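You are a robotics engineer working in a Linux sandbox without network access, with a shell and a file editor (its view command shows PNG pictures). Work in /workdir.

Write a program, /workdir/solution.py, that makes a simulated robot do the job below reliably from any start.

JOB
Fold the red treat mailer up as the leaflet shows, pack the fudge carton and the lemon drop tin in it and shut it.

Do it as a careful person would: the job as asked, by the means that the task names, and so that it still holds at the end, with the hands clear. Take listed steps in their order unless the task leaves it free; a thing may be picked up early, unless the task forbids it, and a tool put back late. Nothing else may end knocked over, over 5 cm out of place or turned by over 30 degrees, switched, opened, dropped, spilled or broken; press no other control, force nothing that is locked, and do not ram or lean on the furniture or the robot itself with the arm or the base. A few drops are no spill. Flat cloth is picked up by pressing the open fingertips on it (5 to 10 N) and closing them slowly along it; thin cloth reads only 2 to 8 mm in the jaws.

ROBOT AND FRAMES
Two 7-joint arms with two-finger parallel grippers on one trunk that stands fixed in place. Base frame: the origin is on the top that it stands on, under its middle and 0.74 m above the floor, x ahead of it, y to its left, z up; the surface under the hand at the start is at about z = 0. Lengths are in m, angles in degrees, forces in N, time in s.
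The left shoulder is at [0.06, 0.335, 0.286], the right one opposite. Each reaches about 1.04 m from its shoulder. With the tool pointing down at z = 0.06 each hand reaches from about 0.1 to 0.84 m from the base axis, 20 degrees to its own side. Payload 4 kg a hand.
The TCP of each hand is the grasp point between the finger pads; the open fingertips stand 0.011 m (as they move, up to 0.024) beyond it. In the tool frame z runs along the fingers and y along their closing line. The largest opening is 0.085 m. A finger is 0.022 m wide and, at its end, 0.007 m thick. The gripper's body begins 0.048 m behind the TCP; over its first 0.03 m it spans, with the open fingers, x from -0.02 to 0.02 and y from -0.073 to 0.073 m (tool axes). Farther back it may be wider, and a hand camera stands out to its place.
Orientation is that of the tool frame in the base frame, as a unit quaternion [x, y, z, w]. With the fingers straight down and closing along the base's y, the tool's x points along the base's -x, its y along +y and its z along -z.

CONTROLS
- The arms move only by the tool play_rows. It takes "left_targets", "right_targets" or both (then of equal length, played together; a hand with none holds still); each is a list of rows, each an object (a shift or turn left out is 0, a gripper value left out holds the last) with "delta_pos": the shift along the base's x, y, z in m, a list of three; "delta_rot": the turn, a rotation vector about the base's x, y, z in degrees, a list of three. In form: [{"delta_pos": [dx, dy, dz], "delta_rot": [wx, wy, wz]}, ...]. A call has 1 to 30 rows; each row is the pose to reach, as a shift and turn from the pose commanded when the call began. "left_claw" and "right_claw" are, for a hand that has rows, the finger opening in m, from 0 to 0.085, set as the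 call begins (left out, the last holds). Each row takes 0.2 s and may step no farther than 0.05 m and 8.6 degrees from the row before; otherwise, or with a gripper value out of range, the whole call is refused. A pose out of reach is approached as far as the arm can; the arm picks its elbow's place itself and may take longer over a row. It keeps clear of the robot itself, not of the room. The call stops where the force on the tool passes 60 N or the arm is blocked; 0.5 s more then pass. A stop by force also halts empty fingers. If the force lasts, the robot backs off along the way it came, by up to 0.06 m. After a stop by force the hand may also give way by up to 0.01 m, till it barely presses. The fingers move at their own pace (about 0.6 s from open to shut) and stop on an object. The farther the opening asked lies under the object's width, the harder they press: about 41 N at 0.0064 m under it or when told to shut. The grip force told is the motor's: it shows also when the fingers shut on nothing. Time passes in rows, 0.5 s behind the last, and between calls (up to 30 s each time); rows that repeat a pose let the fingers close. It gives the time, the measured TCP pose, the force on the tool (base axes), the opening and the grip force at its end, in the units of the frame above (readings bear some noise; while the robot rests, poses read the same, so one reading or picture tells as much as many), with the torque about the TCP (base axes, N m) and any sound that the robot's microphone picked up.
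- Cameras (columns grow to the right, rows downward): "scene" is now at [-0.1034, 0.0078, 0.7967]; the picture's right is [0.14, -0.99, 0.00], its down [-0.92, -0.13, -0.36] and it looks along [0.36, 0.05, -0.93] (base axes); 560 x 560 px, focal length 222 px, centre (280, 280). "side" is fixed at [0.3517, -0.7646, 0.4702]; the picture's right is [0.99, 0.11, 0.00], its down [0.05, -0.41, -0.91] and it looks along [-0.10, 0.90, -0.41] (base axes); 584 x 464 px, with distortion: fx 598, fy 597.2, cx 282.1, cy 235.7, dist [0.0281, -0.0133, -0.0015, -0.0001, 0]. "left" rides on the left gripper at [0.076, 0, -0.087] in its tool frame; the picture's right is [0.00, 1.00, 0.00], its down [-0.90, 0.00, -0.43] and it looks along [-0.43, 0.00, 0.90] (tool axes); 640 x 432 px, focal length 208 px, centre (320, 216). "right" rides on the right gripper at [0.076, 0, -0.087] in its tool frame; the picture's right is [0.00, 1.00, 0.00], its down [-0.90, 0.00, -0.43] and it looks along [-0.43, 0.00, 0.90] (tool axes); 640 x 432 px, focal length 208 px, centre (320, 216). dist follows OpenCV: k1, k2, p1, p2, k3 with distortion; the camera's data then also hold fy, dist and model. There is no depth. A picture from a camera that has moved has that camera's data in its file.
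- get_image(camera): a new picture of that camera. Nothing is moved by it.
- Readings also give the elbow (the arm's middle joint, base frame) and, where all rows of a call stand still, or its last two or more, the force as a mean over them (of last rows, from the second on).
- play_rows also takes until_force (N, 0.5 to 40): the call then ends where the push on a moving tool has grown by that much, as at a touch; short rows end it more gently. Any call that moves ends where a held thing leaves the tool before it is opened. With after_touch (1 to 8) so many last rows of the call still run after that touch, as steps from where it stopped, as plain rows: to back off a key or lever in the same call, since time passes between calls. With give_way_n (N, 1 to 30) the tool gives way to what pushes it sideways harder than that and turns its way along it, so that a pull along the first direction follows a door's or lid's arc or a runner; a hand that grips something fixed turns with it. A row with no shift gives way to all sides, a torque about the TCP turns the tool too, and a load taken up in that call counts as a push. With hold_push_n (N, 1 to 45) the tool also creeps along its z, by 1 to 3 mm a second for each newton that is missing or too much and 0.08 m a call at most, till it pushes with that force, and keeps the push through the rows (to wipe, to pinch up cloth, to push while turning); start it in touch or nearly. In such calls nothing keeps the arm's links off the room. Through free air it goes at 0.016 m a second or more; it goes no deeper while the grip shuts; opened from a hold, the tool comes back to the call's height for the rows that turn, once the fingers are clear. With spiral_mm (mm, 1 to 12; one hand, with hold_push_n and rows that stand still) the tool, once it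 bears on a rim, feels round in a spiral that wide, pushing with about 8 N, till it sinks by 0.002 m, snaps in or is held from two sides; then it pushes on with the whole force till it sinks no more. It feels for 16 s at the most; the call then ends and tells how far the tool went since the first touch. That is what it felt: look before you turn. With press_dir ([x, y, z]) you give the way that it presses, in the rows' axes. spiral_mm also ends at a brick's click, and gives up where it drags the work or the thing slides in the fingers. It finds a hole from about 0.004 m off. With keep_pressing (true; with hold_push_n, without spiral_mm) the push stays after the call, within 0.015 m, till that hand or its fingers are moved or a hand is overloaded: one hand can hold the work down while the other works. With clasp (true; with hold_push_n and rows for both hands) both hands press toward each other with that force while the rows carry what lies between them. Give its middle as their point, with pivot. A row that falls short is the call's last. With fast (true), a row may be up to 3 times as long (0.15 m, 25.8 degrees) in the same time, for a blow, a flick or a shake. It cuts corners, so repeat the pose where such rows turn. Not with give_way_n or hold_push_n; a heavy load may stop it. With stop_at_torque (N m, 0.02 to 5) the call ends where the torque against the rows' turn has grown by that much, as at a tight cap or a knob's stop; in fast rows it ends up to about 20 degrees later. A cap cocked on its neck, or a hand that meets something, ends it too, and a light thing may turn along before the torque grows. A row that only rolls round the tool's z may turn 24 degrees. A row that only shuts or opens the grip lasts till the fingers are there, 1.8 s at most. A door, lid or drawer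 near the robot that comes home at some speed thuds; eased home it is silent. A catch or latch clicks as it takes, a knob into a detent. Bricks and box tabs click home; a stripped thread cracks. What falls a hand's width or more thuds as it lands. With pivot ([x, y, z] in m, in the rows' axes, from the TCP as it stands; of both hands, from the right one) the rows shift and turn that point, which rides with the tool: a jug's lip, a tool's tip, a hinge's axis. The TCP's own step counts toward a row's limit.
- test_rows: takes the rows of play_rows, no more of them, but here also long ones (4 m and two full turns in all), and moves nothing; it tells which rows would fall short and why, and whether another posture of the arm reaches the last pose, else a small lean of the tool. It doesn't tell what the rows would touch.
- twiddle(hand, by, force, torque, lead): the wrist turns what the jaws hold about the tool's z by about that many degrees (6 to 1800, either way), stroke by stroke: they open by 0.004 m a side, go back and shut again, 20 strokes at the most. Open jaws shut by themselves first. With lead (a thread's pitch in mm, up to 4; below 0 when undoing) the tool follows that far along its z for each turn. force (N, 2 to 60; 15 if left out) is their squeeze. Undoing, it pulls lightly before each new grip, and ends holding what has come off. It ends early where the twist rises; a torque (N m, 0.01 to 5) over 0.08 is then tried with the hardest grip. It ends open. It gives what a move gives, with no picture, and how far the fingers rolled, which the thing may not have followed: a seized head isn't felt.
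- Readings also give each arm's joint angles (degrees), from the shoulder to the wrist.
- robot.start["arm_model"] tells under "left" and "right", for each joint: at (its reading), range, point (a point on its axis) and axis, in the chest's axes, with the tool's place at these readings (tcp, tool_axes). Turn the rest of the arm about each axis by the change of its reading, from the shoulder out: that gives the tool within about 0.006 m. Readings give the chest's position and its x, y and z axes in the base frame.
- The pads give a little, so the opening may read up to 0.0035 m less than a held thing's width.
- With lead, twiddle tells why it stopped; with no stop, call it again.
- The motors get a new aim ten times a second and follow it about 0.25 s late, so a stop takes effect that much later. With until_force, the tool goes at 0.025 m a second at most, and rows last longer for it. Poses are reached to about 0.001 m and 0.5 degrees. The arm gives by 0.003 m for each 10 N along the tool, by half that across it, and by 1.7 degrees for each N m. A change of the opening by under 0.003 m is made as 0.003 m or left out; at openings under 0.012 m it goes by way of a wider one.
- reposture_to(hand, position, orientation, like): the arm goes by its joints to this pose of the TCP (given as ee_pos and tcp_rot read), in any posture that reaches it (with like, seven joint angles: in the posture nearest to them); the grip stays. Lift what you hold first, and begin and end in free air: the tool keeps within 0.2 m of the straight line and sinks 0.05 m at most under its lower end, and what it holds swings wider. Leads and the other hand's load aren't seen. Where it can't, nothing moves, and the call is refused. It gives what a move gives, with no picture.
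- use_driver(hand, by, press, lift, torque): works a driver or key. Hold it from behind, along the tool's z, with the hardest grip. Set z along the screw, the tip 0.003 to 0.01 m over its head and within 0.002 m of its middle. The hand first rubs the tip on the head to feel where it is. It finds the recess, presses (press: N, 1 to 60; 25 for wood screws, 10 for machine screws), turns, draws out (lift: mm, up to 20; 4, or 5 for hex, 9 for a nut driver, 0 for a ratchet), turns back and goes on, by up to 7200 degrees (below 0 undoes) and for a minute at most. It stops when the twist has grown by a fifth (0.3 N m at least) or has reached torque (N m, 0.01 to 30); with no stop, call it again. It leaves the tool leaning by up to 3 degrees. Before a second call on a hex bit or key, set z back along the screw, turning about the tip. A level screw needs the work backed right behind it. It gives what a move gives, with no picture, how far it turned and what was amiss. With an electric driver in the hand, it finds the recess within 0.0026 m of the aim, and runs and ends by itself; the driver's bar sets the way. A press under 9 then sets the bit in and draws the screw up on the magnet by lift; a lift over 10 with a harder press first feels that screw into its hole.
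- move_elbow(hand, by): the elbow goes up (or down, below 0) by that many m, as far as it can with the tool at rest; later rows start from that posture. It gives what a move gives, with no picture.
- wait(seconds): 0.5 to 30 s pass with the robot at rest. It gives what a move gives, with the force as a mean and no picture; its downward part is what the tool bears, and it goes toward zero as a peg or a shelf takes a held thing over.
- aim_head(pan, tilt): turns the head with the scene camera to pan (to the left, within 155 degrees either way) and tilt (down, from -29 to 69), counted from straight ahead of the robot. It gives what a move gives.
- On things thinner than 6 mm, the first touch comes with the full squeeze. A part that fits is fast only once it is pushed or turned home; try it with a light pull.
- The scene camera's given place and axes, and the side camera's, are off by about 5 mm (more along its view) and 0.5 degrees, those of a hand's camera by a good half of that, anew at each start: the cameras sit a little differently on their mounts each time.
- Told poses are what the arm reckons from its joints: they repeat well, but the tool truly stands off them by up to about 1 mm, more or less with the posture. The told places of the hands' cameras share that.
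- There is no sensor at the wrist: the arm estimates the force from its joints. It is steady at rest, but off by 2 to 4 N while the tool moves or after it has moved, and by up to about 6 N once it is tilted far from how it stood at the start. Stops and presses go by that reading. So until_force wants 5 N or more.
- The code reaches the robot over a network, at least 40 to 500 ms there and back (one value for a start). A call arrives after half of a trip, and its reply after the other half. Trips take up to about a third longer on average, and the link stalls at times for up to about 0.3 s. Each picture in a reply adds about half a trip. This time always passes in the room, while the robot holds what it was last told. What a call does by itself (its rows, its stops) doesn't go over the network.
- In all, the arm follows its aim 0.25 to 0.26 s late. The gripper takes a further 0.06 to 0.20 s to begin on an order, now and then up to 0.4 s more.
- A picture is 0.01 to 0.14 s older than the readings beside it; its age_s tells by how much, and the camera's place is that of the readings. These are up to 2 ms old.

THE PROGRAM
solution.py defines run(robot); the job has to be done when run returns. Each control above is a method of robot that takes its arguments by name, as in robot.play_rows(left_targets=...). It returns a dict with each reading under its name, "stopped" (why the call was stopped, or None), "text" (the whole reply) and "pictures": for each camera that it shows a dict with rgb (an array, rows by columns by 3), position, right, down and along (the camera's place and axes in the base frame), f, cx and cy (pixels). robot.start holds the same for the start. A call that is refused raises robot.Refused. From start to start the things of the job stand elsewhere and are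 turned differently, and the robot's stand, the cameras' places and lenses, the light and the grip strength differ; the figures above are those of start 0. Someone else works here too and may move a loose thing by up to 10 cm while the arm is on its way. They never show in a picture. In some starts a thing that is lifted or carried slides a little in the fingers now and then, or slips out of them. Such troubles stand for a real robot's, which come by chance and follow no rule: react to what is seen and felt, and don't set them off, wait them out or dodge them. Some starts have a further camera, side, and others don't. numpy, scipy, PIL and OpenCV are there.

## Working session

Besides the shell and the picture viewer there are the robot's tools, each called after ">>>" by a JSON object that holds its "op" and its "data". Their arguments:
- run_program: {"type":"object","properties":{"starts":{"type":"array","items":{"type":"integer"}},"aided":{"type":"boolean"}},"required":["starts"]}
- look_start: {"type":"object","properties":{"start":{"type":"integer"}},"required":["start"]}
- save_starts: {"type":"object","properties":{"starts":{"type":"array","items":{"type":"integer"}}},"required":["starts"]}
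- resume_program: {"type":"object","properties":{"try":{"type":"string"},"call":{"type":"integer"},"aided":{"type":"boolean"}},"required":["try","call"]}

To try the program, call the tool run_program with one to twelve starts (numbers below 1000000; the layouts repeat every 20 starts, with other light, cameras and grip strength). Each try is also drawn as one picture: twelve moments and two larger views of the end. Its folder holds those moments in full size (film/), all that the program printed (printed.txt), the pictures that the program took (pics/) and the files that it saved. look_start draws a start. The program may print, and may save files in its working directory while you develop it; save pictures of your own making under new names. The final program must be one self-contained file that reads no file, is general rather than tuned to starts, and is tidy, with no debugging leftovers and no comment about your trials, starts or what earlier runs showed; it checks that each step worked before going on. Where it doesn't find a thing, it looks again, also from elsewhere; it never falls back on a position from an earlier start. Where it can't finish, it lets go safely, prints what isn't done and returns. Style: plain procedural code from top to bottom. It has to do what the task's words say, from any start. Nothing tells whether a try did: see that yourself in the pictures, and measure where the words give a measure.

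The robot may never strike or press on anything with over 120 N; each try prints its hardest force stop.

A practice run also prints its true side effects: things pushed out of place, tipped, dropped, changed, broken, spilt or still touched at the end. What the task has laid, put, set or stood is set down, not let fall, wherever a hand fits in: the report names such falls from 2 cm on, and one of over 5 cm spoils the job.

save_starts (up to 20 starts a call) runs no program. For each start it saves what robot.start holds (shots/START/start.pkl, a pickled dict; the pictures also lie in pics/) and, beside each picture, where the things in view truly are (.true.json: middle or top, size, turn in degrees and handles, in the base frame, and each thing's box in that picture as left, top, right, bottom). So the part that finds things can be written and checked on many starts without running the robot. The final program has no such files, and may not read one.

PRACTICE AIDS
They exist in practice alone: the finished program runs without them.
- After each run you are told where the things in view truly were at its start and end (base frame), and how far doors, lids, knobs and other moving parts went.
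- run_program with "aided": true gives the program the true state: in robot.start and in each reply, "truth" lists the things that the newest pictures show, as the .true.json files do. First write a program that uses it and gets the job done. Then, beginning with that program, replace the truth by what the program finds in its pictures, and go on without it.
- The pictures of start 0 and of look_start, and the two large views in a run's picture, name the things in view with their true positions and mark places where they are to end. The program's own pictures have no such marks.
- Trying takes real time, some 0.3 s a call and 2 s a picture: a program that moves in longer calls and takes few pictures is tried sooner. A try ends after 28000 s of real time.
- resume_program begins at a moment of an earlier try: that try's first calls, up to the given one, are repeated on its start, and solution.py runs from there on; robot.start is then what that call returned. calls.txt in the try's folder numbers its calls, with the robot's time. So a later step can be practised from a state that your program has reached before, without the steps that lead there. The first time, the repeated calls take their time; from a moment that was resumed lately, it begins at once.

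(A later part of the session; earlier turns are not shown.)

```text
truly, at the start (base frame, m): red treat mailer middle [0.32, 0.131, 0.002], turned 101.0 degrees; fudge carton middle [0.194, -0.201, 0.009], turned -158.0 degrees; red treat mailer inside top [0.316, 0.13, 0.003], turned 101.0 degrees; lemon drop tin middle [0.412, -0.16, 0.009], turned 172.0 degrees; mailer leaflet middle [0.637, 0.252, 0.133], turned -74.0 degrees; red treat mailer right front ear middle [0.376, 0.257, 0.002], turned to -0.0 degrees (shut 90.0, open 0.0); red treat mailer front wall middle [0.399, 0.147, 0.002], turned to 0.0 degrees (shut 90.0, open 0.0); red treat mailer right outer wall middle [0.296, 0.251, 0.002], turned to -0.0 degrees (shut 90.0, open 0.0); red treat mailer left front ear middle [0.42, 0.036, 0.002], turned to -0.0 degrees (shut 90.0, open 0.0); red treat mailer right wall top middle [0.29, 0.283, 0.002], turned to -0.0 degrees (shut 90.0, open 0.0); red treat mailer right inner wall middle [0.284, 0.314, 0.002], turned to -0.0 degrees (shut 90.0, open 0.0); red treat mailer left inner wall middle [0.357, -0.052, 0.002], turned to -0.0 degrees (shut 90.0, open 0.0); red treat mailer left wall top middle [0.351, -0.021, 0.002], turned to -0.0 degrees (shut 90.0, open 0.0); red treat mailer left outer wall middle [0.345, 0.011, 0.002], turned to -0.0 degrees (shut 90.0, open 0.0); red treat mailer right back ear middle [0.221, 0.226, 0.002], turned to 0.0 degrees (shut 90.0, open 0.0); red treat mailer back wall middle [0.241, 0.115, 0.002], turned to -0.0 degrees (shut 90.0, open 0.0)
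truly, at the end (base frame, m): red treat mailer middle [0.394, -0.013, 0.002], turned -180.0 degrees; fudge carton middle [0.422, -0.031, 0.012], turned 178.0 degrees; red treat mailer inside top [0.394, -0.017, 0.003], turned -180.0 degrees; lemon drop tin middle [0.344, -0.01, 0.012], turned 146.0 degrees; red treat mailer right wall top middle [0.304, -0.014, 0.06], turned to 91.0 degrees (shut 90.0, open 0.0); red treat mailer back wall middle [0.395, -0.064, 0.031], turned to 91.2 degrees (shut 90.0, open 0.0); red treat mailer lid middle [0.394, -0.014, 0.057], turned to 91.5 degrees (shut 90.0, open 0.0); red treat mailer right back ear middle [0.305, -0.043, 0.029], turned to 89.4 degrees (shut 90.0, open 0.0); red treat mailer right lid wing middle [0.312, -0.015, 0.036], turned to 89.9 degrees (shut 90.0, open 0.0); red treat mailer front wall middle [0.394, 0.039, 0.03], turned to 89.3 degrees (shut 90.0, open 0.0); red treat mailer tuck flap middle [0.394, 0.035, 0.029], turned to 88.1 degrees (shut 90.0, open 0.0); red treat mailer right inner wall middle [0.308, -0.014, 0.031], turned to 88.3 degrees (shut 90.0, open 0.0); red treat mailer right front ear middle [0.304, 0.015, 0.029], turned to 89.4 degrees (shut 90.0, open 0.0); red treat mailer right outer wall middle [0.301, -0.014, 0.031], turned to 89.5 degrees (shut 90.0, open 0.0); red treat mailer left wall top middle [0.485, -0.013, 0.06], turned to 90.9 degrees (shut 90.0, open 0.0); red treat mailer left back ear middle [0.485, -0.041, 0.029], turned to 89.4 degrees (shut 90.0, open 0.0)
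truly, parts that move: red treat mailer right front ear turns from 90 (shut) to 0 (open) degrees: -0 at the start, -27.9 to 162.2 on the way, 89.4 at the end; red treat mailer front wall turns from 90 (shut) to 0 (open) degrees: 0 at the start, 0 to 146.5 on the way, 89.3 at the end; red treat mailer right outer wall turns from 90 (shut) to 0 (open) degrees: -0 at the start, -0.2 to 90.5 on the way, 89.5 at the end; red treat mailer left front ear turns from 90 (shut) to 0 (open) degrees: -0 at the start, -27.9 to 160.6 on the way, 89.4 at the end; red treat mailer right wall top turns from 90 (shut) to 0 (open) degrees: -0 at the start, -0.8 to 99.1 on the way, 91 at the end; red treat mailer right inner wall turns from 90 (shut) to 0 (open) degrees: -0 at the start, -0 to 104.7 on the way, 88.3 at the end; red treat mailer left inner wall turns from 90 (shut) to 0 (open) degrees: -0 at the start, -0 to 100.7 on the way, 88.3 at the end; red treat mailer left wall top turns from 90 (shut) to 0 (open) degrees: -0 at the start, -0 to 98.9 on the way, 90.9 at the end
The mailer is folded, packed and shut.

start 208: the program ran to its end; ended at 777 s after 422 calls; force stops 0; side effects: none; picture: runs/080_start208/film.png
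truly, at the start (base frame, m): red treat mailer middle [0.256, 0.175, 0.002], turned -113.0 degrees; fudge carton middle [0.435, -0.175, 0.009], turned 79.0 degrees; red treat mailer inside top [0.26, 0.174, 0.003], turned -113.0 degrees; lemon drop tin middle [0.137, -0.165, 0.009], turned -24.0 degrees; red treat mailer left back ear middle [0.373, 0.248, 0.002], turned to 0.0 degrees (shut 90.0, open 0.0); red treat mailer left lid wing middle [0.443, 0.207, 0.002], turned to 0.0 degrees (shut 90.0, open 0.0); red treat mailer back wall middle [0.33, 0.144, 0.002], turned to -0.0 degrees (shut 90.0, open 0.0); red treat mailer lid middle [0.403, 0.113, 0.002], turned to -0.0 degrees (shut 90.0, open 0.0); red treat mailer left outer wall middle [0.304, 0.288, 0.002], turned to -0.0 degrees (shut 90.0, open 0.0); red treat mailer left wall top middle [0.317, 0.318, 0.002], turned to -0.0 degrees (shut 90.0, open 0.0); red treat mailer left inner wall middle [0.329, 0.347, 0.002], turned to -0.0 degrees (shut 90.0, open 0.0); red treat mailer tuck flap middle [0.472, 0.083, 0.002], turned to -0.0 degrees (shut 90.0, open 0.0); mailer leaflet middle [0.674, 0.091, 0.133], turned -93.0 degrees; red treat mailer right lid wing middle [0.362, 0.018, 0.002], turned to 0.0 degrees (shut 90.0, open 0.0); red treat mailer left front ear middle [0.228, 0.31, 0.002], turned to -0.0 degrees (shut 90.0, open 0.0); red treat mailer right back ear middle [0.285, 0.041, 0.002], turned to 0.0 degrees (shut 90.0, open 0.0)
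truly, at the end (base frame, m): red treat mailer middle [0.396, -0.014, 0.002], turned 179.0 degrees; fudge carton middle [0.421, -0.025, 0.012], turned -1.0 degrees; red treat mailer inside top [0.396, -0.018, 0.003], turned 179.0 degrees; lemon drop tin middle [0.345, -0.012, 0.012], turned -84.0 degrees; red treat mailer right wall top middle [0.305, -0.013, 0.06], turned to 90.9 degrees (shut 90.0, open 0.0); red treat mailer back wall middle [0.395, -0.065, 0.031], turned to 91.2 degrees (shut 90.0, open 0.0); red treat mailer lid middle [0.396, -0.014, 0.057], turned to 91.5 degrees (shut 90.0, open 0.0); red treat mailer right back ear middle [0.305, -0.041, 0.029], turned to 89.4 degrees (shut 90.0, open 0.0); red treat mailer right lid wing middle [0.314, -0.014, 0.036], turned to 91.0 degrees (shut 90.0, open 0.0); red treat mailer front wall middle [0.396, 0.038, 0.03], turned to 89.2 degrees (shut 90.0, open 0.0); red treat mailer tuck flap middle [0.396, 0.035, 0.029], turned to 88.1 degrees (shut 90.0, open 0.0); red treat mailer right inner wall middle [0.309, -0.013, 0.031], turned to 88.4 degrees (shut 90.0, open 0.0); red treat mailer right front ear middle [0.306, 0.017, 0.029], turned to 89.4 degrees (shut 90.0, open 0.0); red treat mailer right outer wall middle [0.302, -0.013, 0.031], turned to 89.5 degrees (shut 90.0, open 0.0); red treat mailer left wall top middle [0.486, -0.014, 0.059], turned to 91.7 degrees (shut 90.0, open 0.0); red treat mailer left back ear middle [0.485, -0.043, 0.029], turned to 89.4 degrees (shut 90.0, open 0.0)
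truly, parts that move: red treat mailer left back ear turns from 90 (shut) to 0 (open) degrees: 0 at the start, -6.9 to 147.4 on the way, 89.4 at the end; red treat mailer left lid wing turns from 90 (shut) to 0 (open) degrees: 0 at the start, -0.2 to 160 on the way, 90.8 at the end; red treat mailer back wall turns from 90 (shut) to 0 (open) degrees: -0 at the start, -0 to 139.5 on the way, 91.2 at the end; red treat mailer lid turns from 90 (shut) to 0 (open) degrees: -0 at the start, -17.6 to 91.5 on the way, 91.5 at the end; red treat mailer left outer wall turns from 90 (shut) to 0 (open) degrees: -0 at the start, -0 to 90.5 on the way, 89.5 at the end; red treat mailer left wall top turns from 90 (shut) to 0 (open) degrees: -0 at the start, -0 to 99.1 on the way, 91.7 at the end; red treat mailer left inner wall turns from 90 (shut) to 0 (open) degrees: -0 at the start, -0 to 111 on the way, 87.6 at the end; red treat mailer tuck flap turns from 90 (shut) to 0 (open) degrees: -0 at the start, -2.5 to 115.6 on the way, 88.1 at the end
The mailer is folded, packed and shut.

start 209: the program ran to its end; ended at 640 s after 391 calls; force stops 0; side effects: none; picture: runs/080_start209/film.png
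truly, at the start (base frame, m): red treat mailer middle [0.198, 0.223, 0.002], turned -93.0 degrees; fudge carton middle [0.365, -0.12, 0.009], turned -76.0 degrees; red treat mailer inside top [0.202, 0.223, 0.003], turned -93.0 degrees; lemon drop tin middle [0.425, -0.264, 0.009], turned 50.0 degrees; red treat mailer left lid wing middle [0.362, 0.319, 0.002], turned to 0.0 degrees (shut 90.0, open 0.0); red treat mailer tuck flap middle [0.432, 0.212, 0.002], turned to -0.0 degrees (shut 90.0, open 0.0); red treat mailer left back ear middle [0.282, 0.332, 0.002], turned to 0.0 degrees (shut 90.0, open 0.0); red treat mailer lid middle [0.357, 0.216, 0.002], turned to -0.0 degrees (shut 90.0, open 0.0); mailer leaflet middle [0.677, 0.15, 0.133], turned -96.0 degrees; red treat mailer back wall middle [0.278, 0.219, 0.002], turned to -0.0 degrees (shut 90.0, open 0.0); red treat mailer left inner wall middle [0.207, 0.409, 0.002], turned to -0.0 degrees (shut 90.0, open 0.0); red treat mailer left wall top middle [0.205, 0.378, 0.002], turned to -0.0 degrees (shut 90.0, open 0.0); red treat mailer right lid wing middle [0.352, 0.113, 0.002], turned to 0.0 degrees (shut 90.0, open 0.0); red treat mailer left outer wall middle [0.204, 0.346, 0.002], turned to -0.0 degrees (shut 90.0, open 0.0); red treat mailer right back ear middle [0.271, 0.107, 0.002], turned to 0.0 degrees (shut 90.0, open 0.0); red treat mailer right inner wall middle [0.189, 0.037, 0.002], turned to -0.0 degrees (shut 90.0, open 0.0)
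truly, at the end (base frame, m): red treat mailer middle [0.395, -0.012, 0.002], turned -180.0 degrees; fudge carton middle [0.423, -0.028, 0.012], turned 178.0 degrees; red treat mailer inside top [0.395, -0.016, 0.003], turned -180.0 degrees; lemon drop tin middle [0.345, -0.012, 0.012], turned 41.0 degrees; red treat mailer right wall top middle [0.304, -0.013, 0.059], turned to 91.4 degrees (shut 90.0, open 0.0); red treat mailer back wall middle [0.395, -0.063, 0.031], turned to 91.2 degrees (shut 90.0, open 0.0); red treat mailer lid middle [0.395, -0.013, 0.057], turned to 91.5 degrees (shut 90.0, open 0.0); red treat mailer right back ear middle [0.305, -0.041, 0.029], turned to 89.4 degrees (shut 90.0, open 0.0); red treat mailer front wall middle [0.395, 0.039, 0.03], turned to 89.3 degrees (shut 90.0, open 0.0); red treat mailer right lid wing middle [0.313, -0.014, 0.036], turned to 90.8 degrees (shut 90.0, open 0.0); red treat mailer tuck flap middle [0.395, 0.036, 0.029], turned to 88.1 degrees (shut 90.0, open 0.0); red treat mailer right front ear middle [0.304, 0.017, 0.029], turned to 89.4 degrees (shut 90.0, open 0.0); red treat mailer right inner wall middle [0.308, -0.013, 0.031], turned to 87.9 degrees (shut 90.0, open 0.0); red treat mailer right outer wall middle [0.301, -0.013, 0.031], turned to 89.5 degrees (shut 90.0, open 0.0); red treat mailer left wall top middle [0.485, -0.012, 0.059], turned to 92.4 degrees (shut 90.0, open 0.0); red treat mailer left back ear middle [0.485, -0.041, 0.029], turned to 89.5 degrees (shut 90.0, open 0.0)
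truly, parts that move: red treat mailer left lid wing turns from 90 (shut) to 0 (open) degrees: 0 at the start, 0 to 161.3 on the way, 91.1 at the end; red treat mailer tuck flap turns from 90 (shut) to 0 (open) degrees: -0 at the start, -1.6 to 118.1 on the way, 88.1 at the end; red treat mailer left back ear turns from 90 (shut) to 0 (open) degrees: 0 at the start, -8.7 to 146.8 on the way, 89.5 at the end; red treat mailer lid turns from 90 (shut) to 0 (open) degrees: -0 at the start, -17.9 to 91.5 on the way, 91.5 at the end; red treat mailer back wall turns from 90 (shut) to 0 (open) degrees: -0 at the start, -0 to 140.3 on the way, 91.2 at the end; red treat mailer left inner wall turns from 90 (shut) to 0 (open) degrees: -0 at the start, -0 to 110.2 on the way, 86.9 at the end; red treat mailer left wall top turns from 90 (shut) to 0 (open) degrees: -0 at the start, -0 to 99.1 on the way, 92.4 at the end; red treat mailer right lid wing turns from 90 (shut) to 0 (open) degrees: 0 at the start, -0.6 to 160.6 on the way, 90.8 at the end
The mailer is folded, packed and shut.

start 210: the program ran to its end; ended at 663 s after 390 calls; force stops 0; side effects: none; picture: runs/080_start210/film.png
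truly, at the start (base frame, m): red treat mailer middle [0.386, 0.141, 0.002], turned 106.0 degrees; fudge carton middle [0.384, -0.13, 0.009], turned -89.0 degrees; red treat mailer inside top [0.382, 0.14, 0.003], turned 106.0 degrees; lemon drop tin middle [0.132, -0.115, 0.009], turned -180.0 degrees; red treat mailer front wall middle [0.463, 0.163, 0.002], turned to 0.0 degrees (shut 90.0, open 0.0); red treat mailer right front ear middle [0.431, 0.27, 0.002], turned to -0.0 degrees (shut 90.0, open 0.0); red treat mailer right outer wall middle [0.353, 0.258, 0.002], turned to -0.0 degrees (shut 90.0, open 0.0); mailer leaflet middle [0.638, 0.146, 0.133], turned -84.0 degrees; red treat mailer right wall top middle [0.344, 0.29, 0.002], turned to -0.0 degrees (shut 90.0, open 0.0); red treat mailer back wall middle [0.309, 0.118, 0.002], turned to -0.0 degrees (shut 90.0, open 0.0); red treat mailer right back ear middle [0.279, 0.227, 0.002], turned to 0.0 degrees (shut 90.0, open 0.0); red treat mailer right inner wall middle [0.335, 0.32, 0.002], turned to -0.0 degrees (shut 90.0, open 0.0); red treat mailer left inner wall middle [0.438, -0.038, 0.002], turned to -0.0 degrees (shut 90.0, open 0.0); red treat mailer left front ear middle [0.493, 0.054, 0.002], turned to -0.0 degrees (shut 90.0, open 0.0); red treat mailer left outer wall middle [0.42, 0.023, 0.002], turned to -0.0 degrees (shut 90.0, open 0.0); red treat mailer left wall top middle [0.429, -0.008, 0.002], turned to -0.0 degrees (shut 90.0, open 0.0)
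truly, at the end (base frame, m): red treat mailer middle [0.395, -0.013, 0.002], turned -179.0 degrees; fudge carton middle [0.424, -0.026, 0.012], turned -180.0 degrees; red treat mailer inside top [0.395, -0.017, 0.003], turned -179.0 degrees; lemon drop tin middle [0.344, -0.013, 0.012], turned 117.0 degrees; red treat mailer right wall top middle [0.305, -0.014, 0.059], turned to 91.6 degrees (shut 90.0, open 0.0); red treat mailer back wall middle [0.396, -0.064, 0.031], turned to 91.2 degrees (shut 90.0, open 0.0); red treat mailer lid middle [0.395, -0.013, 0.057], turned to 91.5 degrees (shut 90.0, open 0.0); red treat mailer right back ear middle [0.305, -0.042, 0.029], turned to 89.4 degrees (shut 90.0, open 0.0); red treat mailer right lid wing middle [0.314, -0.015, 0.036], turned to 92.2 degrees (shut 90.0, open 0.0); red treat mailer front wall middle [0.395, 0.039, 0.03], turned to 89.3 degrees (shut 90.0, open 0.0); red treat mailer tuck flap middle [0.395, 0.036, 0.029], turned to 88.1 degrees (shut 90.0, open 0.0); red treat mailer right inner wall middle [0.309, -0.014, 0.031], turned to 87.7 degrees (shut 90.0, open 0.0); red treat mailer right front ear middle [0.305, 0.015, 0.029], turned to 89.4 degrees (shut 90.0, open 0.0); red treat mailer right outer wall middle [0.302, -0.014, 0.031], turned to 89.5 degrees (shut 90.0, open 0.0); red treat mailer left wall top middle [0.485, -0.012, 0.059], turned to 92.2 degrees (shut 90.0, open 0.0); red treat mailer left back ear middle [0.486, -0.04, 0.029], turned to 89.5 degrees (shut 90.0, open 0.0)
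truly, parts that move: red treat mailer front wall turns from 90 (shut) to 0 (open) degrees: 0 at the start, 0 to 146.8 on the way, 89.3 at the end; red treat mailer right front ear turns from 90 (shut) to 0 (open) degrees: -0 at the start, -27.9 to 162.1 on the way, 89.4 at the end; red treat mailer right outer wall turns from 90 (shut) to 0 (open) degrees: -0 at the start, -0.1 to 90.5 on the way, 89.5 at the end; red treat mailer right wall top turns from 90 (shut) to 0 (open) degrees: -0 at the start, -0.5 to 99.2 on the way, 91.6 at the end; red treat mailer back wall turns from 90 (shut) to 0 (open) degrees: -0 at the start, -0 to 140.6 on the way, 91.2 at the end; red treat mailer right back ear turns from 90 (shut) to 0 (open) degrees: 0 at the start, -9.2 to 146.8 on the way, 89.4 at the end; red treat mailer right inner wall turns from 90 (shut) to 0 (open) degrees: -0 at the start, -0 to 109.4 on the way, 87.7 at the end; red treat mailer left inner wall turns from 90 (shut) to 0 (open) degrees: -0 at the start, -0 to 109.6 on the way, 87 at the end
The mailer is folded, packed and shut.

start 213: the program ran to its end; ended at 663 s after 378 calls; force stops 0; side effects: none; picture: runs/080_start213/film.png
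truly, at the start (base frame, m): red treat mailer middle [0.36, -0.087, 0.002], turned -29.0 degrees; fudge carton middle [0.44, -0.376, 0.009], turned -93.0 degrees; red treat mailer inside top [0.362, -0.084, 0.003], turned -29.0 degrees; lemon drop tin middle [0.256, -0.338, 0.009], turned -63.0 degrees; red treat mailer right back ear middle [0.497, -0.073, 0.002], turned to 0.0 degrees (shut 90.0, open 0.0); red treat mailer right outer wall middle [0.467, -0.147, 0.002], turned to -0.0 degrees (shut 90.0, open 0.0); red treat mailer back wall middle [0.399, -0.017, 0.002], turned to -0.0 degrees (shut 90.0, open 0.0); red treat mailer right wall top middle [0.495, -0.163, 0.002], turned to -0.0 degrees (shut 90.0, open 0.0); red treat mailer right lid wing middle [0.528, 0.002, 0.002], turned to 0.0 degrees (shut 90.0, open 0.0); red treat mailer right inner wall middle [0.522, -0.178, 0.002], turned to -0.0 degrees (shut 90.0, open 0.0); red treat mailer right front ear middle [0.419, -0.211, 0.002], turned to -0.0 degrees (shut 90.0, open 0.0); red treat mailer lid middle [0.438, 0.052, 0.002], turned to -0.0 degrees (shut 90.0, open 0.0); mailer leaflet middle [0.694, -0.149, 0.133], turned -90.0 degrees; red treat mailer front wall middle [0.321, -0.157, 0.002], turned to 0.0 degrees (shut 90.0, open 0.0); red treat mailer left back ear middle [0.3, 0.037, 0.002], turned to 0.0 degrees (shut 90.0, open 0.0); red treat mailer tuck flap middle [0.475, 0.118, 0.002], turned to -0.0 degrees (shut 90.0, open 0.0)
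truly, at the end (base frame, m): red treat mailer middle [0.395, -0.014, 0.002], turned 180.0 degrees; fudge carton middle [0.424, -0.028, 0.012], turned 179.0 degrees; lemon drop tin middle [0.345, -0.013, 0.012], turned -63.0 degrees; red treat mailer right wall top middle [0.305, -0.014, 0.059], turned to 91.2 degrees (shut 90.0, open 0.0); red treat mailer back wall middle [0.395, -0.065, 0.031], turned to 91.2 degrees (shut 90.0, open 0.0); red treat mailer lid middle [0.395, -0.014, 0.057], turned to 91.5 degrees (shut 90.0, open 0.0); red treat mailer right back ear middle [0.305, -0.042, 0.029], turned to 89.4 degrees (shut 90.0, open 0.0); red treat mailer right lid wing middle [0.313, -0.015, 0.036], turned to 89.6 degrees (shut 90.0, open 0.0); red treat mailer front wall middle [0.395, 0.038, 0.03], turned to 89.3 degrees (shut 90.0, open 0.0); red treat mailer tuck flap middle [0.395, 0.035, 0.029], turned to 88.1 degrees (shut 90.0, open 0.0); red treat mailer right inner wall middle [0.309, -0.014, 0.031], turned to 88.1 degrees (shut 90.0, open 0.0); red treat mailer right outer wall middle [0.302, -0.014, 0.031], turned to 89.5 degrees (shut 90.0, open 0.0); red treat mailer right front ear middle [0.305, 0.016, 0.029], turned to 89.4 degrees (shut 90.0, open 0.0); red treat mailer left wall top middle [0.485, -0.014, 0.059], turned to 92.0 degrees (shut 90.0, open 0.0); red treat mailer left lid wing middle [0.478, -0.015, 0.036], turned to 89.0 degrees (shut 90.0, open 0.0); red treat mailer left inner wall middle [0.482, -0.014, 0.031], turned to 87.3 degrees (shut 90.0, open 0.0)
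truly, parts that move: red treat mailer right back ear turns from 90 (shut) to 0 (open) degrees: 0 at the start, -7.5 to 145.2 on the way, 89.4 at the end; red treat mailer right outer wall turns from 90 (shut) to 0 (open) degrees: -0 at the start, -0.3 to 90.5 on the way, 89.5 at the end; red treat mailer back wall turns from 90 (shut) to 0 (open) degrees: -0 at the start, -0 to 139.7 on the way, 91.2 at the end; red treat mailer right wall top turns from 90 (shut) to 0 (open) degrees: -0 at the start, -0.7 to 98.6 on the way, 91.2 at the end; red treat mailer right lid wing turns from 90 (shut) to 0 (open) degrees: 0 at the start, -0.7 to 158.3 on the way, 89.6 at the end; red treat mailer right inner wall turns from 90 (shut) to 0 (open) degrees: -0 at the start, -0 to 110.4 on the way, 88.1 at the end; red treat mailer right front ear turns from 90 (shut) to 0 (open) degrees: -0 at the start, -27.9 to 161.3 on the way, 89.4 at the end; red treat mailer lid turns from 90 (shut) to 0 (open) degrees: -0 at the start, -18.8 to 91.5 on the way, 91.5 at the end
The mailer is folded, packed and shut.
```

View /workdir/runs/080_start208/film.png

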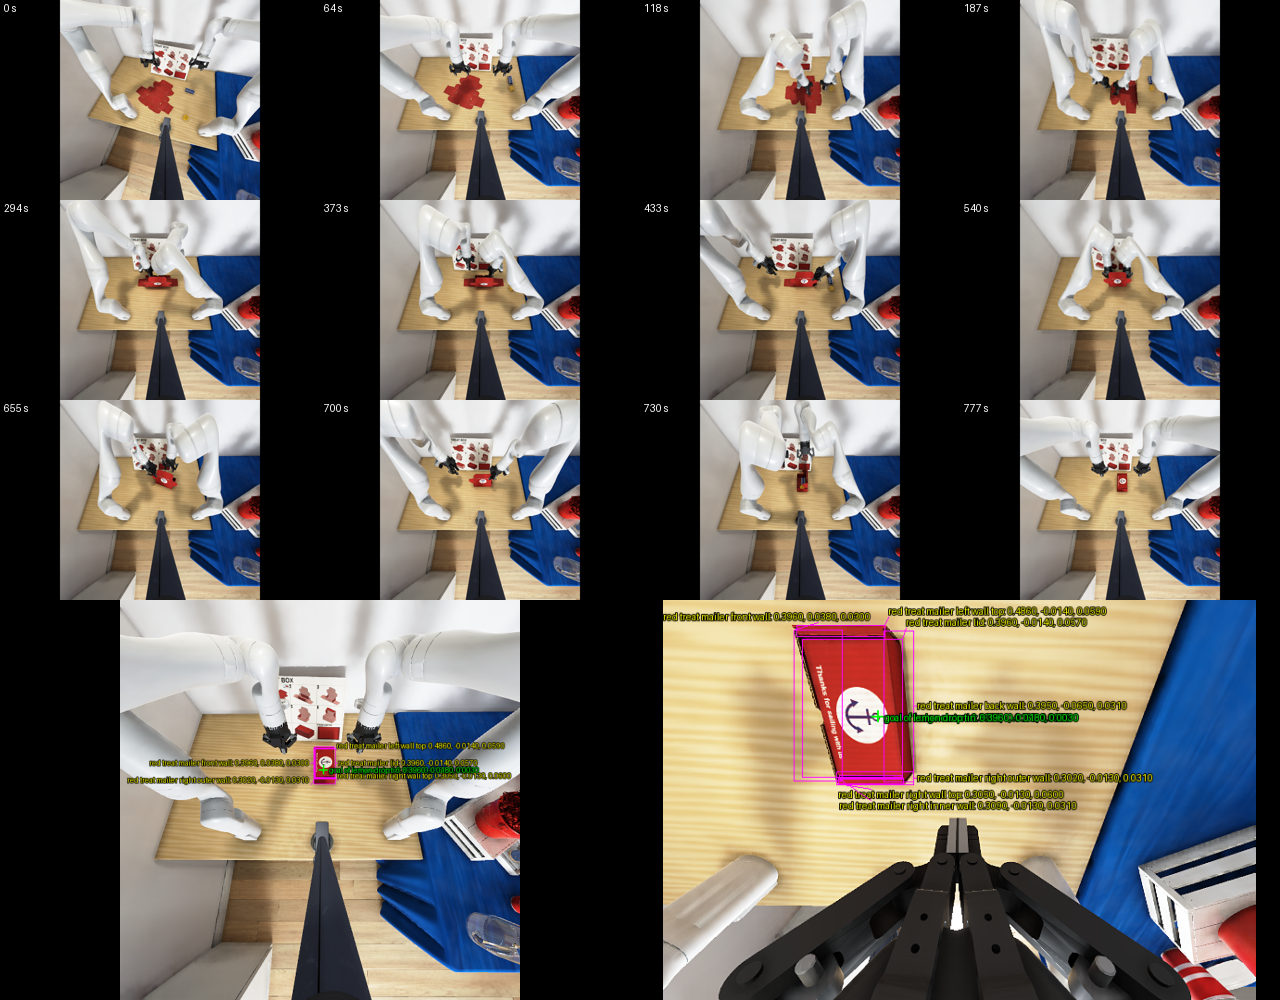

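```bash
cd /workdir; cmp solution.py final_v2.py && echo same
```

```text
same
```

>>> {"op": "run_program", "data": {"starts": [202,207,211,212,214,215,216,217,218,219]}}

```text
start 202: the program ran to its end; ended at 709 s after 392 calls; force stops 0; side effects: none; picture: runs/081_start202/film.png
truly, at the start (base frame, m): red treat mailer middle [0.272, -0.136, 0.002], turned 63.0 degrees; fudge carton middle [0.098, 0.208, 0.009], turned 16.0 degrees; red treat mailer inside top [0.269, -0.134, 0.003], turned 63.0 degrees; lemon drop tin middle [0.201, 0.141, 0.009], turned -149.0 degrees; red treat mailer front wall middle [0.344, -0.173, 0.002], turned to 0.0 degrees (shut 90.0, open 0.0); red treat mailer right front ear middle [0.394, -0.073, 0.002], turned to -0.0 degrees (shut 90.0, open 0.0); red treat mailer right outer wall middle [0.329, -0.027, 0.002], turned to -0.0 degrees (shut 90.0, open 0.0); red treat mailer left front ear middle [0.291, -0.272, 0.002], turned to -0.0 degrees (shut 90.0, open 0.0); red treat mailer right wall top middle [0.344, 0.001, 0.002], turned to -0.0 degrees (shut 90.0, open 0.0); red treat mailer right inner wall middle [0.358, 0.029, 0.002], turned to -0.0 degrees (shut 90.0, open 0.0); red treat mailer left outer wall middle [0.216, -0.245, 0.002], turned to -0.0 degrees (shut 90.0, open 0.0); red treat mailer back wall middle [0.201, -0.099, 0.002], turned to -0.0 degrees (shut 90.0, open 0.0); red treat mailer right back ear middle [0.254, 0.0, 0.002], turned to 0.0 degrees (shut 90.0, open 0.0); shredded paper tuft middle [0.371, 0.566, 0.243], turned 120.0 degrees; red treat mailer left wall top middle [0.201, -0.273, 0.002], turned to -0.0 degrees (shut 90.0, open 0.0); red treat mailer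 left inner wall middle [0.186, -0.301, 0.002], turned to -0.0 degrees (shut 90.0, open 0.0)
truly, at the end (base frame, m): red treat mailer middle [0.397, 0.015, 0.002], turned 0.0 degrees; fudge carton middle [0.425, 0.029, 0.012], turned 0.0 degrees; red treat mailer inside top [0.397, 0.019, 0.003], turned 0.0 degrees; lemon drop tin middle [0.346, 0.013, 0.012], turned -98.0 degrees; red treat mailer left wall top middle [0.307, 0.015, 0.059], turned to 92.0 degrees (shut 90.0, open 0.0); red treat mailer back wall middle [0.398, 0.065, 0.031], turned to 91.2 degrees (shut 90.0, open 0.0); red treat mailer lid middle [0.397, 0.015, 0.057], turned to 91.5 degrees (shut 90.0, open 0.0); red treat mailer left back ear middle [0.308, 0.044, 0.029], turned to 89.4 degrees (shut 90.0, open 0.0); red treat mailer left lid wing middle [0.315, 0.016, 0.036], turned to 89.1 degrees (shut 90.0, open 0.0); red treat mailer front wall middle [0.397, -0.037, 0.03], turned to 89.3 degrees (shut 90.0, open 0.0); red treat mailer tuck flap middle [0.397, -0.034, 0.029], turned to 88.1 degrees (shut 90.0, open 0.0); red treat mailer left inner wall middle [0.311, 0.015, 0.031], turned to 87.3 degrees (shut 90.0, open 0.0); red treat mailer left outer wall middle [0.304, 0.015, 0.031], turned to 89.5 degrees (shut 90.0, open 0.0); red treat mailer left front ear middle [0.307, -0.014, 0.029], turned to 89.4 degrees (shut 90.0, open 0.0); red treat mailer right wall top middle [0.488, 0.014, 0.059], turned to 91.2 degrees (shut 90.0, open 0.0); red treat mailer right back ear middle [0.488, 0.042, 0.029], turned to 89.4 degrees (shut 90.0, open 0.0)
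truly, parts that move: red treat mailer front wall turns from 90 (shut) to 0 (open) degrees: 0 at the start, 0 to 146.2 on the way, 89.3 at the end; red treat mailer right front ear turns from 90 (shut) to 0 (open) degrees: -0 at the start, -27.6 to 163.4 on the way, 89.4 at the end; red treat mailer right outer wall turns from 90 (shut) to 0 (open) degrees: -0 at the start, -0.5 to 90.5 on the way, 89.5 at the end; red treat mailer left front ear turns from 90 (shut) to 0 (open) degrees: -0 at the start, -27.6 to 162.4 on the way, 89.4 at the end; red treat mailer right wall top turns from 90 (shut) to 0 (open) degrees: -0 at the start, -0.8 to 98.7 on the way, 91.2 at the end; red treat mailer right inner wall turns from 90 (shut) to 0 (open) degrees: -0 at the start, -0 to 109.9 on the way, 88.1 at the end; red treat mailer left outer wall turns from 90 (shut) to 0 (open) degrees: -0 at the start, -0 to 90.5 on the way, 89.5 at the end; red treat mailer back wall turns from 90 (shut) to 0 (open) degrees: -0 at the start, -0 to 139.8 on the way, 91.2 at the end
The mailer is folded, packed and shut.

start 207: the program ran to its end; ended at 706 s after 391 calls; force stops 0; side effects: none; picture: runs/081_start207/film.png
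truly, at the start (base frame, m): red treat mailer middle [0.375, 0.115, 0.002], turned 40.0 degrees; fudge carton middle [0.456, -0.075, 0.009], turned 88.0 degrees; red treat mailer inside top [0.372, 0.118, 0.003], turned 40.0 degrees; lemon drop tin middle [0.208, -0.129, 0.009], turned -114.0 degrees; red treat mailer right inner wall middle [0.517, 0.236, 0.002], turned to -0.0 degrees (shut 90.0, open 0.0); red treat mailer right wall top middle [0.493, 0.215, 0.002], turned to -0.0 degrees (shut 90.0, open 0.0); red treat mailer right back ear middle [0.41, 0.248, 0.002], turned to 0.0 degrees (shut 90.0, open 0.0); red treat mailer right outer wall middle [0.468, 0.194, 0.002], turned to -0.0 degrees (shut 90.0, open 0.0); mailer leaflet middle [0.669, 0.186, 0.133], turned -95.0 degrees; red treat mailer right lid wing middle [0.35, 0.304, 0.002], turned to 0.0 degrees (shut 90.0, open 0.0); red treat mailer right front ear middle [0.512, 0.128, 0.002], turned to -0.0 degrees (shut 90.0, open 0.0); red treat mailer back wall middle [0.323, 0.177, 0.002], turned to -0.0 degrees (shut 90.0, open 0.0); red treat mailer lid middle [0.272, 0.237, 0.002], turned to -0.0 degrees (shut 90.0, open 0.0); red treat mailer front wall middle [0.427, 0.054, 0.002], turned to 0.0 degrees (shut 90.0, open 0.0); red treat mailer left front ear middle [0.34, -0.018, 0.002], turned to -0.0 degrees (shut 90.0, open 0.0); red treat mailer tuck flap middle [0.223, 0.294, 0.002], turned to -0.0 degrees (shut 90.0, open 0.0)
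truly, at the end (base frame, m): red treat mailer middle [0.397, -0.014, 0.002], turned 180.0 degrees; fudge carton middle [0.423, -0.031, 0.012], turned -1.0 degrees; red treat mailer inside top [0.397, -0.018, 0.003], turned 180.0 degrees; lemon drop tin middle [0.344, -0.016, 0.012], turned -171.0 degrees; red treat mailer right wall top middle [0.306, -0.013, 0.06], turned to 90.9 degrees (shut 90.0, open 0.0); red treat mailer back wall middle [0.396, -0.065, 0.031], turned to 91.2 degrees (shut 90.0, open 0.0); red treat mailer lid middle [0.397, -0.014, 0.057], turned to 91.5 degrees (shut 90.0, open 0.0); red treat mailer right back ear middle [0.306, -0.042, 0.029], turned to 89.4 degrees (shut 90.0, open 0.0); red treat mailer right lid wing middle [0.314, -0.015, 0.036], turned to 89.1 degrees (shut 90.0, open 0.0); red treat mailer front wall middle [0.397, 0.038, 0.03], turned to 89.2 degrees (shut 90.0, open 0.0); red treat mailer tuck flap middle [0.397, 0.035, 0.029], turned to 88.1 degrees (shut 90.0, open 0.0); red treat mailer right inner wall middle [0.31, -0.013, 0.031], turned to 88.4 degrees (shut 90.0, open 0.0); red treat mailer right front ear middle [0.307, 0.016, 0.029], turned to 89.4 degrees (shut 90.0, open 0.0); red treat mailer right outer wall middle [0.303, -0.013, 0.031], turned to 89.5 degrees (shut 90.0, open 0.0); red treat mailer left wall top middle [0.487, -0.014, 0.059], turned to 91.9 degrees (shut 90.0, open 0.0); red treat mailer left back ear middle [0.487, -0.043, 0.029], turned to 89.4 degrees (shut 90.0, open 0.0)
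truly, parts that move: red treat mailer right inner wall turns from 90 (shut) to 0 (open) degrees: -0 at the start, -0 to 112.1 on the way, 88.4 at the end; red treat mailer right wall top turns from 90 (shut) to 0 (open) degrees: -0 at the start, -0.8 to 99.1 on the way, 90.9 at the end; red treat mailer right back ear turns from 90 (shut) to 0 (open) degrees: 0 at the start, -6.8 to 144 on the way, 89.4 at the end; red treat mailer right outer wall turns from 90 (shut) to 0 (open) degrees: -0 at the start, -0.5 to 90.5 on the way, 89.5 at the end; red treat mailer right lid wing turns from 90 (shut) to 0 (open) degrees: 0 at the start, -0.6 to 157.6 on the way, 89.1 at the end; red treat mailer right front ear turns from 90 (shut) to 0 (open) degrees: -0 at the start, -27.9 to 163.2 on the way, 89.4 at the end; red treat mailer back wall turns from 90 (shut) to 0 (open) degrees: -0 at the start, -0 to 139.4 on the way, 91.2 at the end; red treat mailer lid turns from 90 (shut) to 0 (open) degrees: -0 at the start, -17.1 to 91.5 on the way, 91.5 at the end
The mailer is folded, packed and shut.

start 211: the program ran to its end; ended at 684 s after 402 calls; force stops 0; side effects: none; picture: runs/081_start211/film.png
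truly, at the start (base frame, m): red treat mailer middle [0.297, 0.151, 0.002], turned -168.0 degrees; fudge carton middle [0.238, -0.227, 0.009], turned -161.0 degrees; red treat mailer inside top [0.298, 0.147, 0.003], turned -168.0 degrees; lemon drop tin middle [0.352, -0.206, 0.009], turned 160.0 degrees; red treat mailer left outer wall middle [0.417, 0.176, 0.002], turned to -0.0 degrees (shut 90.0, open 0.0); red treat mailer left wall top middle [0.449, 0.182, 0.002], turned to -0.0 degrees (shut 90.0, open 0.0); red treat mailer tuck flap middle [0.344, -0.079, 0.002], turned to -0.0 degrees (shut 90.0, open 0.0); red treat mailer left inner wall middle [0.48, 0.188, 0.002], turned to -0.0 degrees (shut 90.0, open 0.0); red treat mailer left back ear middle [0.423, 0.096, 0.002], turned to 0.0 degrees (shut 90.0, open 0.0); red treat mailer left front ear middle [0.391, 0.251, 0.002], turned to -0.0 degrees (shut 90.0, open 0.0); red treat mailer left lid wing middle [0.43, 0.015, 0.002], turned to 0.0 degrees (shut 90.0, open 0.0); mailer leaflet middle [0.67, -0.01, 0.133], turned -85.0 degrees; red treat mailer lid middle [0.329, -0.005, 0.002], turned to -0.0 degrees (shut 90.0, open 0.0); red treat mailer back wall middle [0.313, 0.072, 0.002], turned to -0.0 degrees (shut 90.0, open 0.0); red treat mailer front wall middle [0.281, 0.23, 0.002], turned to 0.0 degrees (shut 90.0, open 0.0); red treat mailer right lid wing middle [0.228, -0.026, 0.002], turned to 0.0 degrees (shut 90.0, open 0.0)
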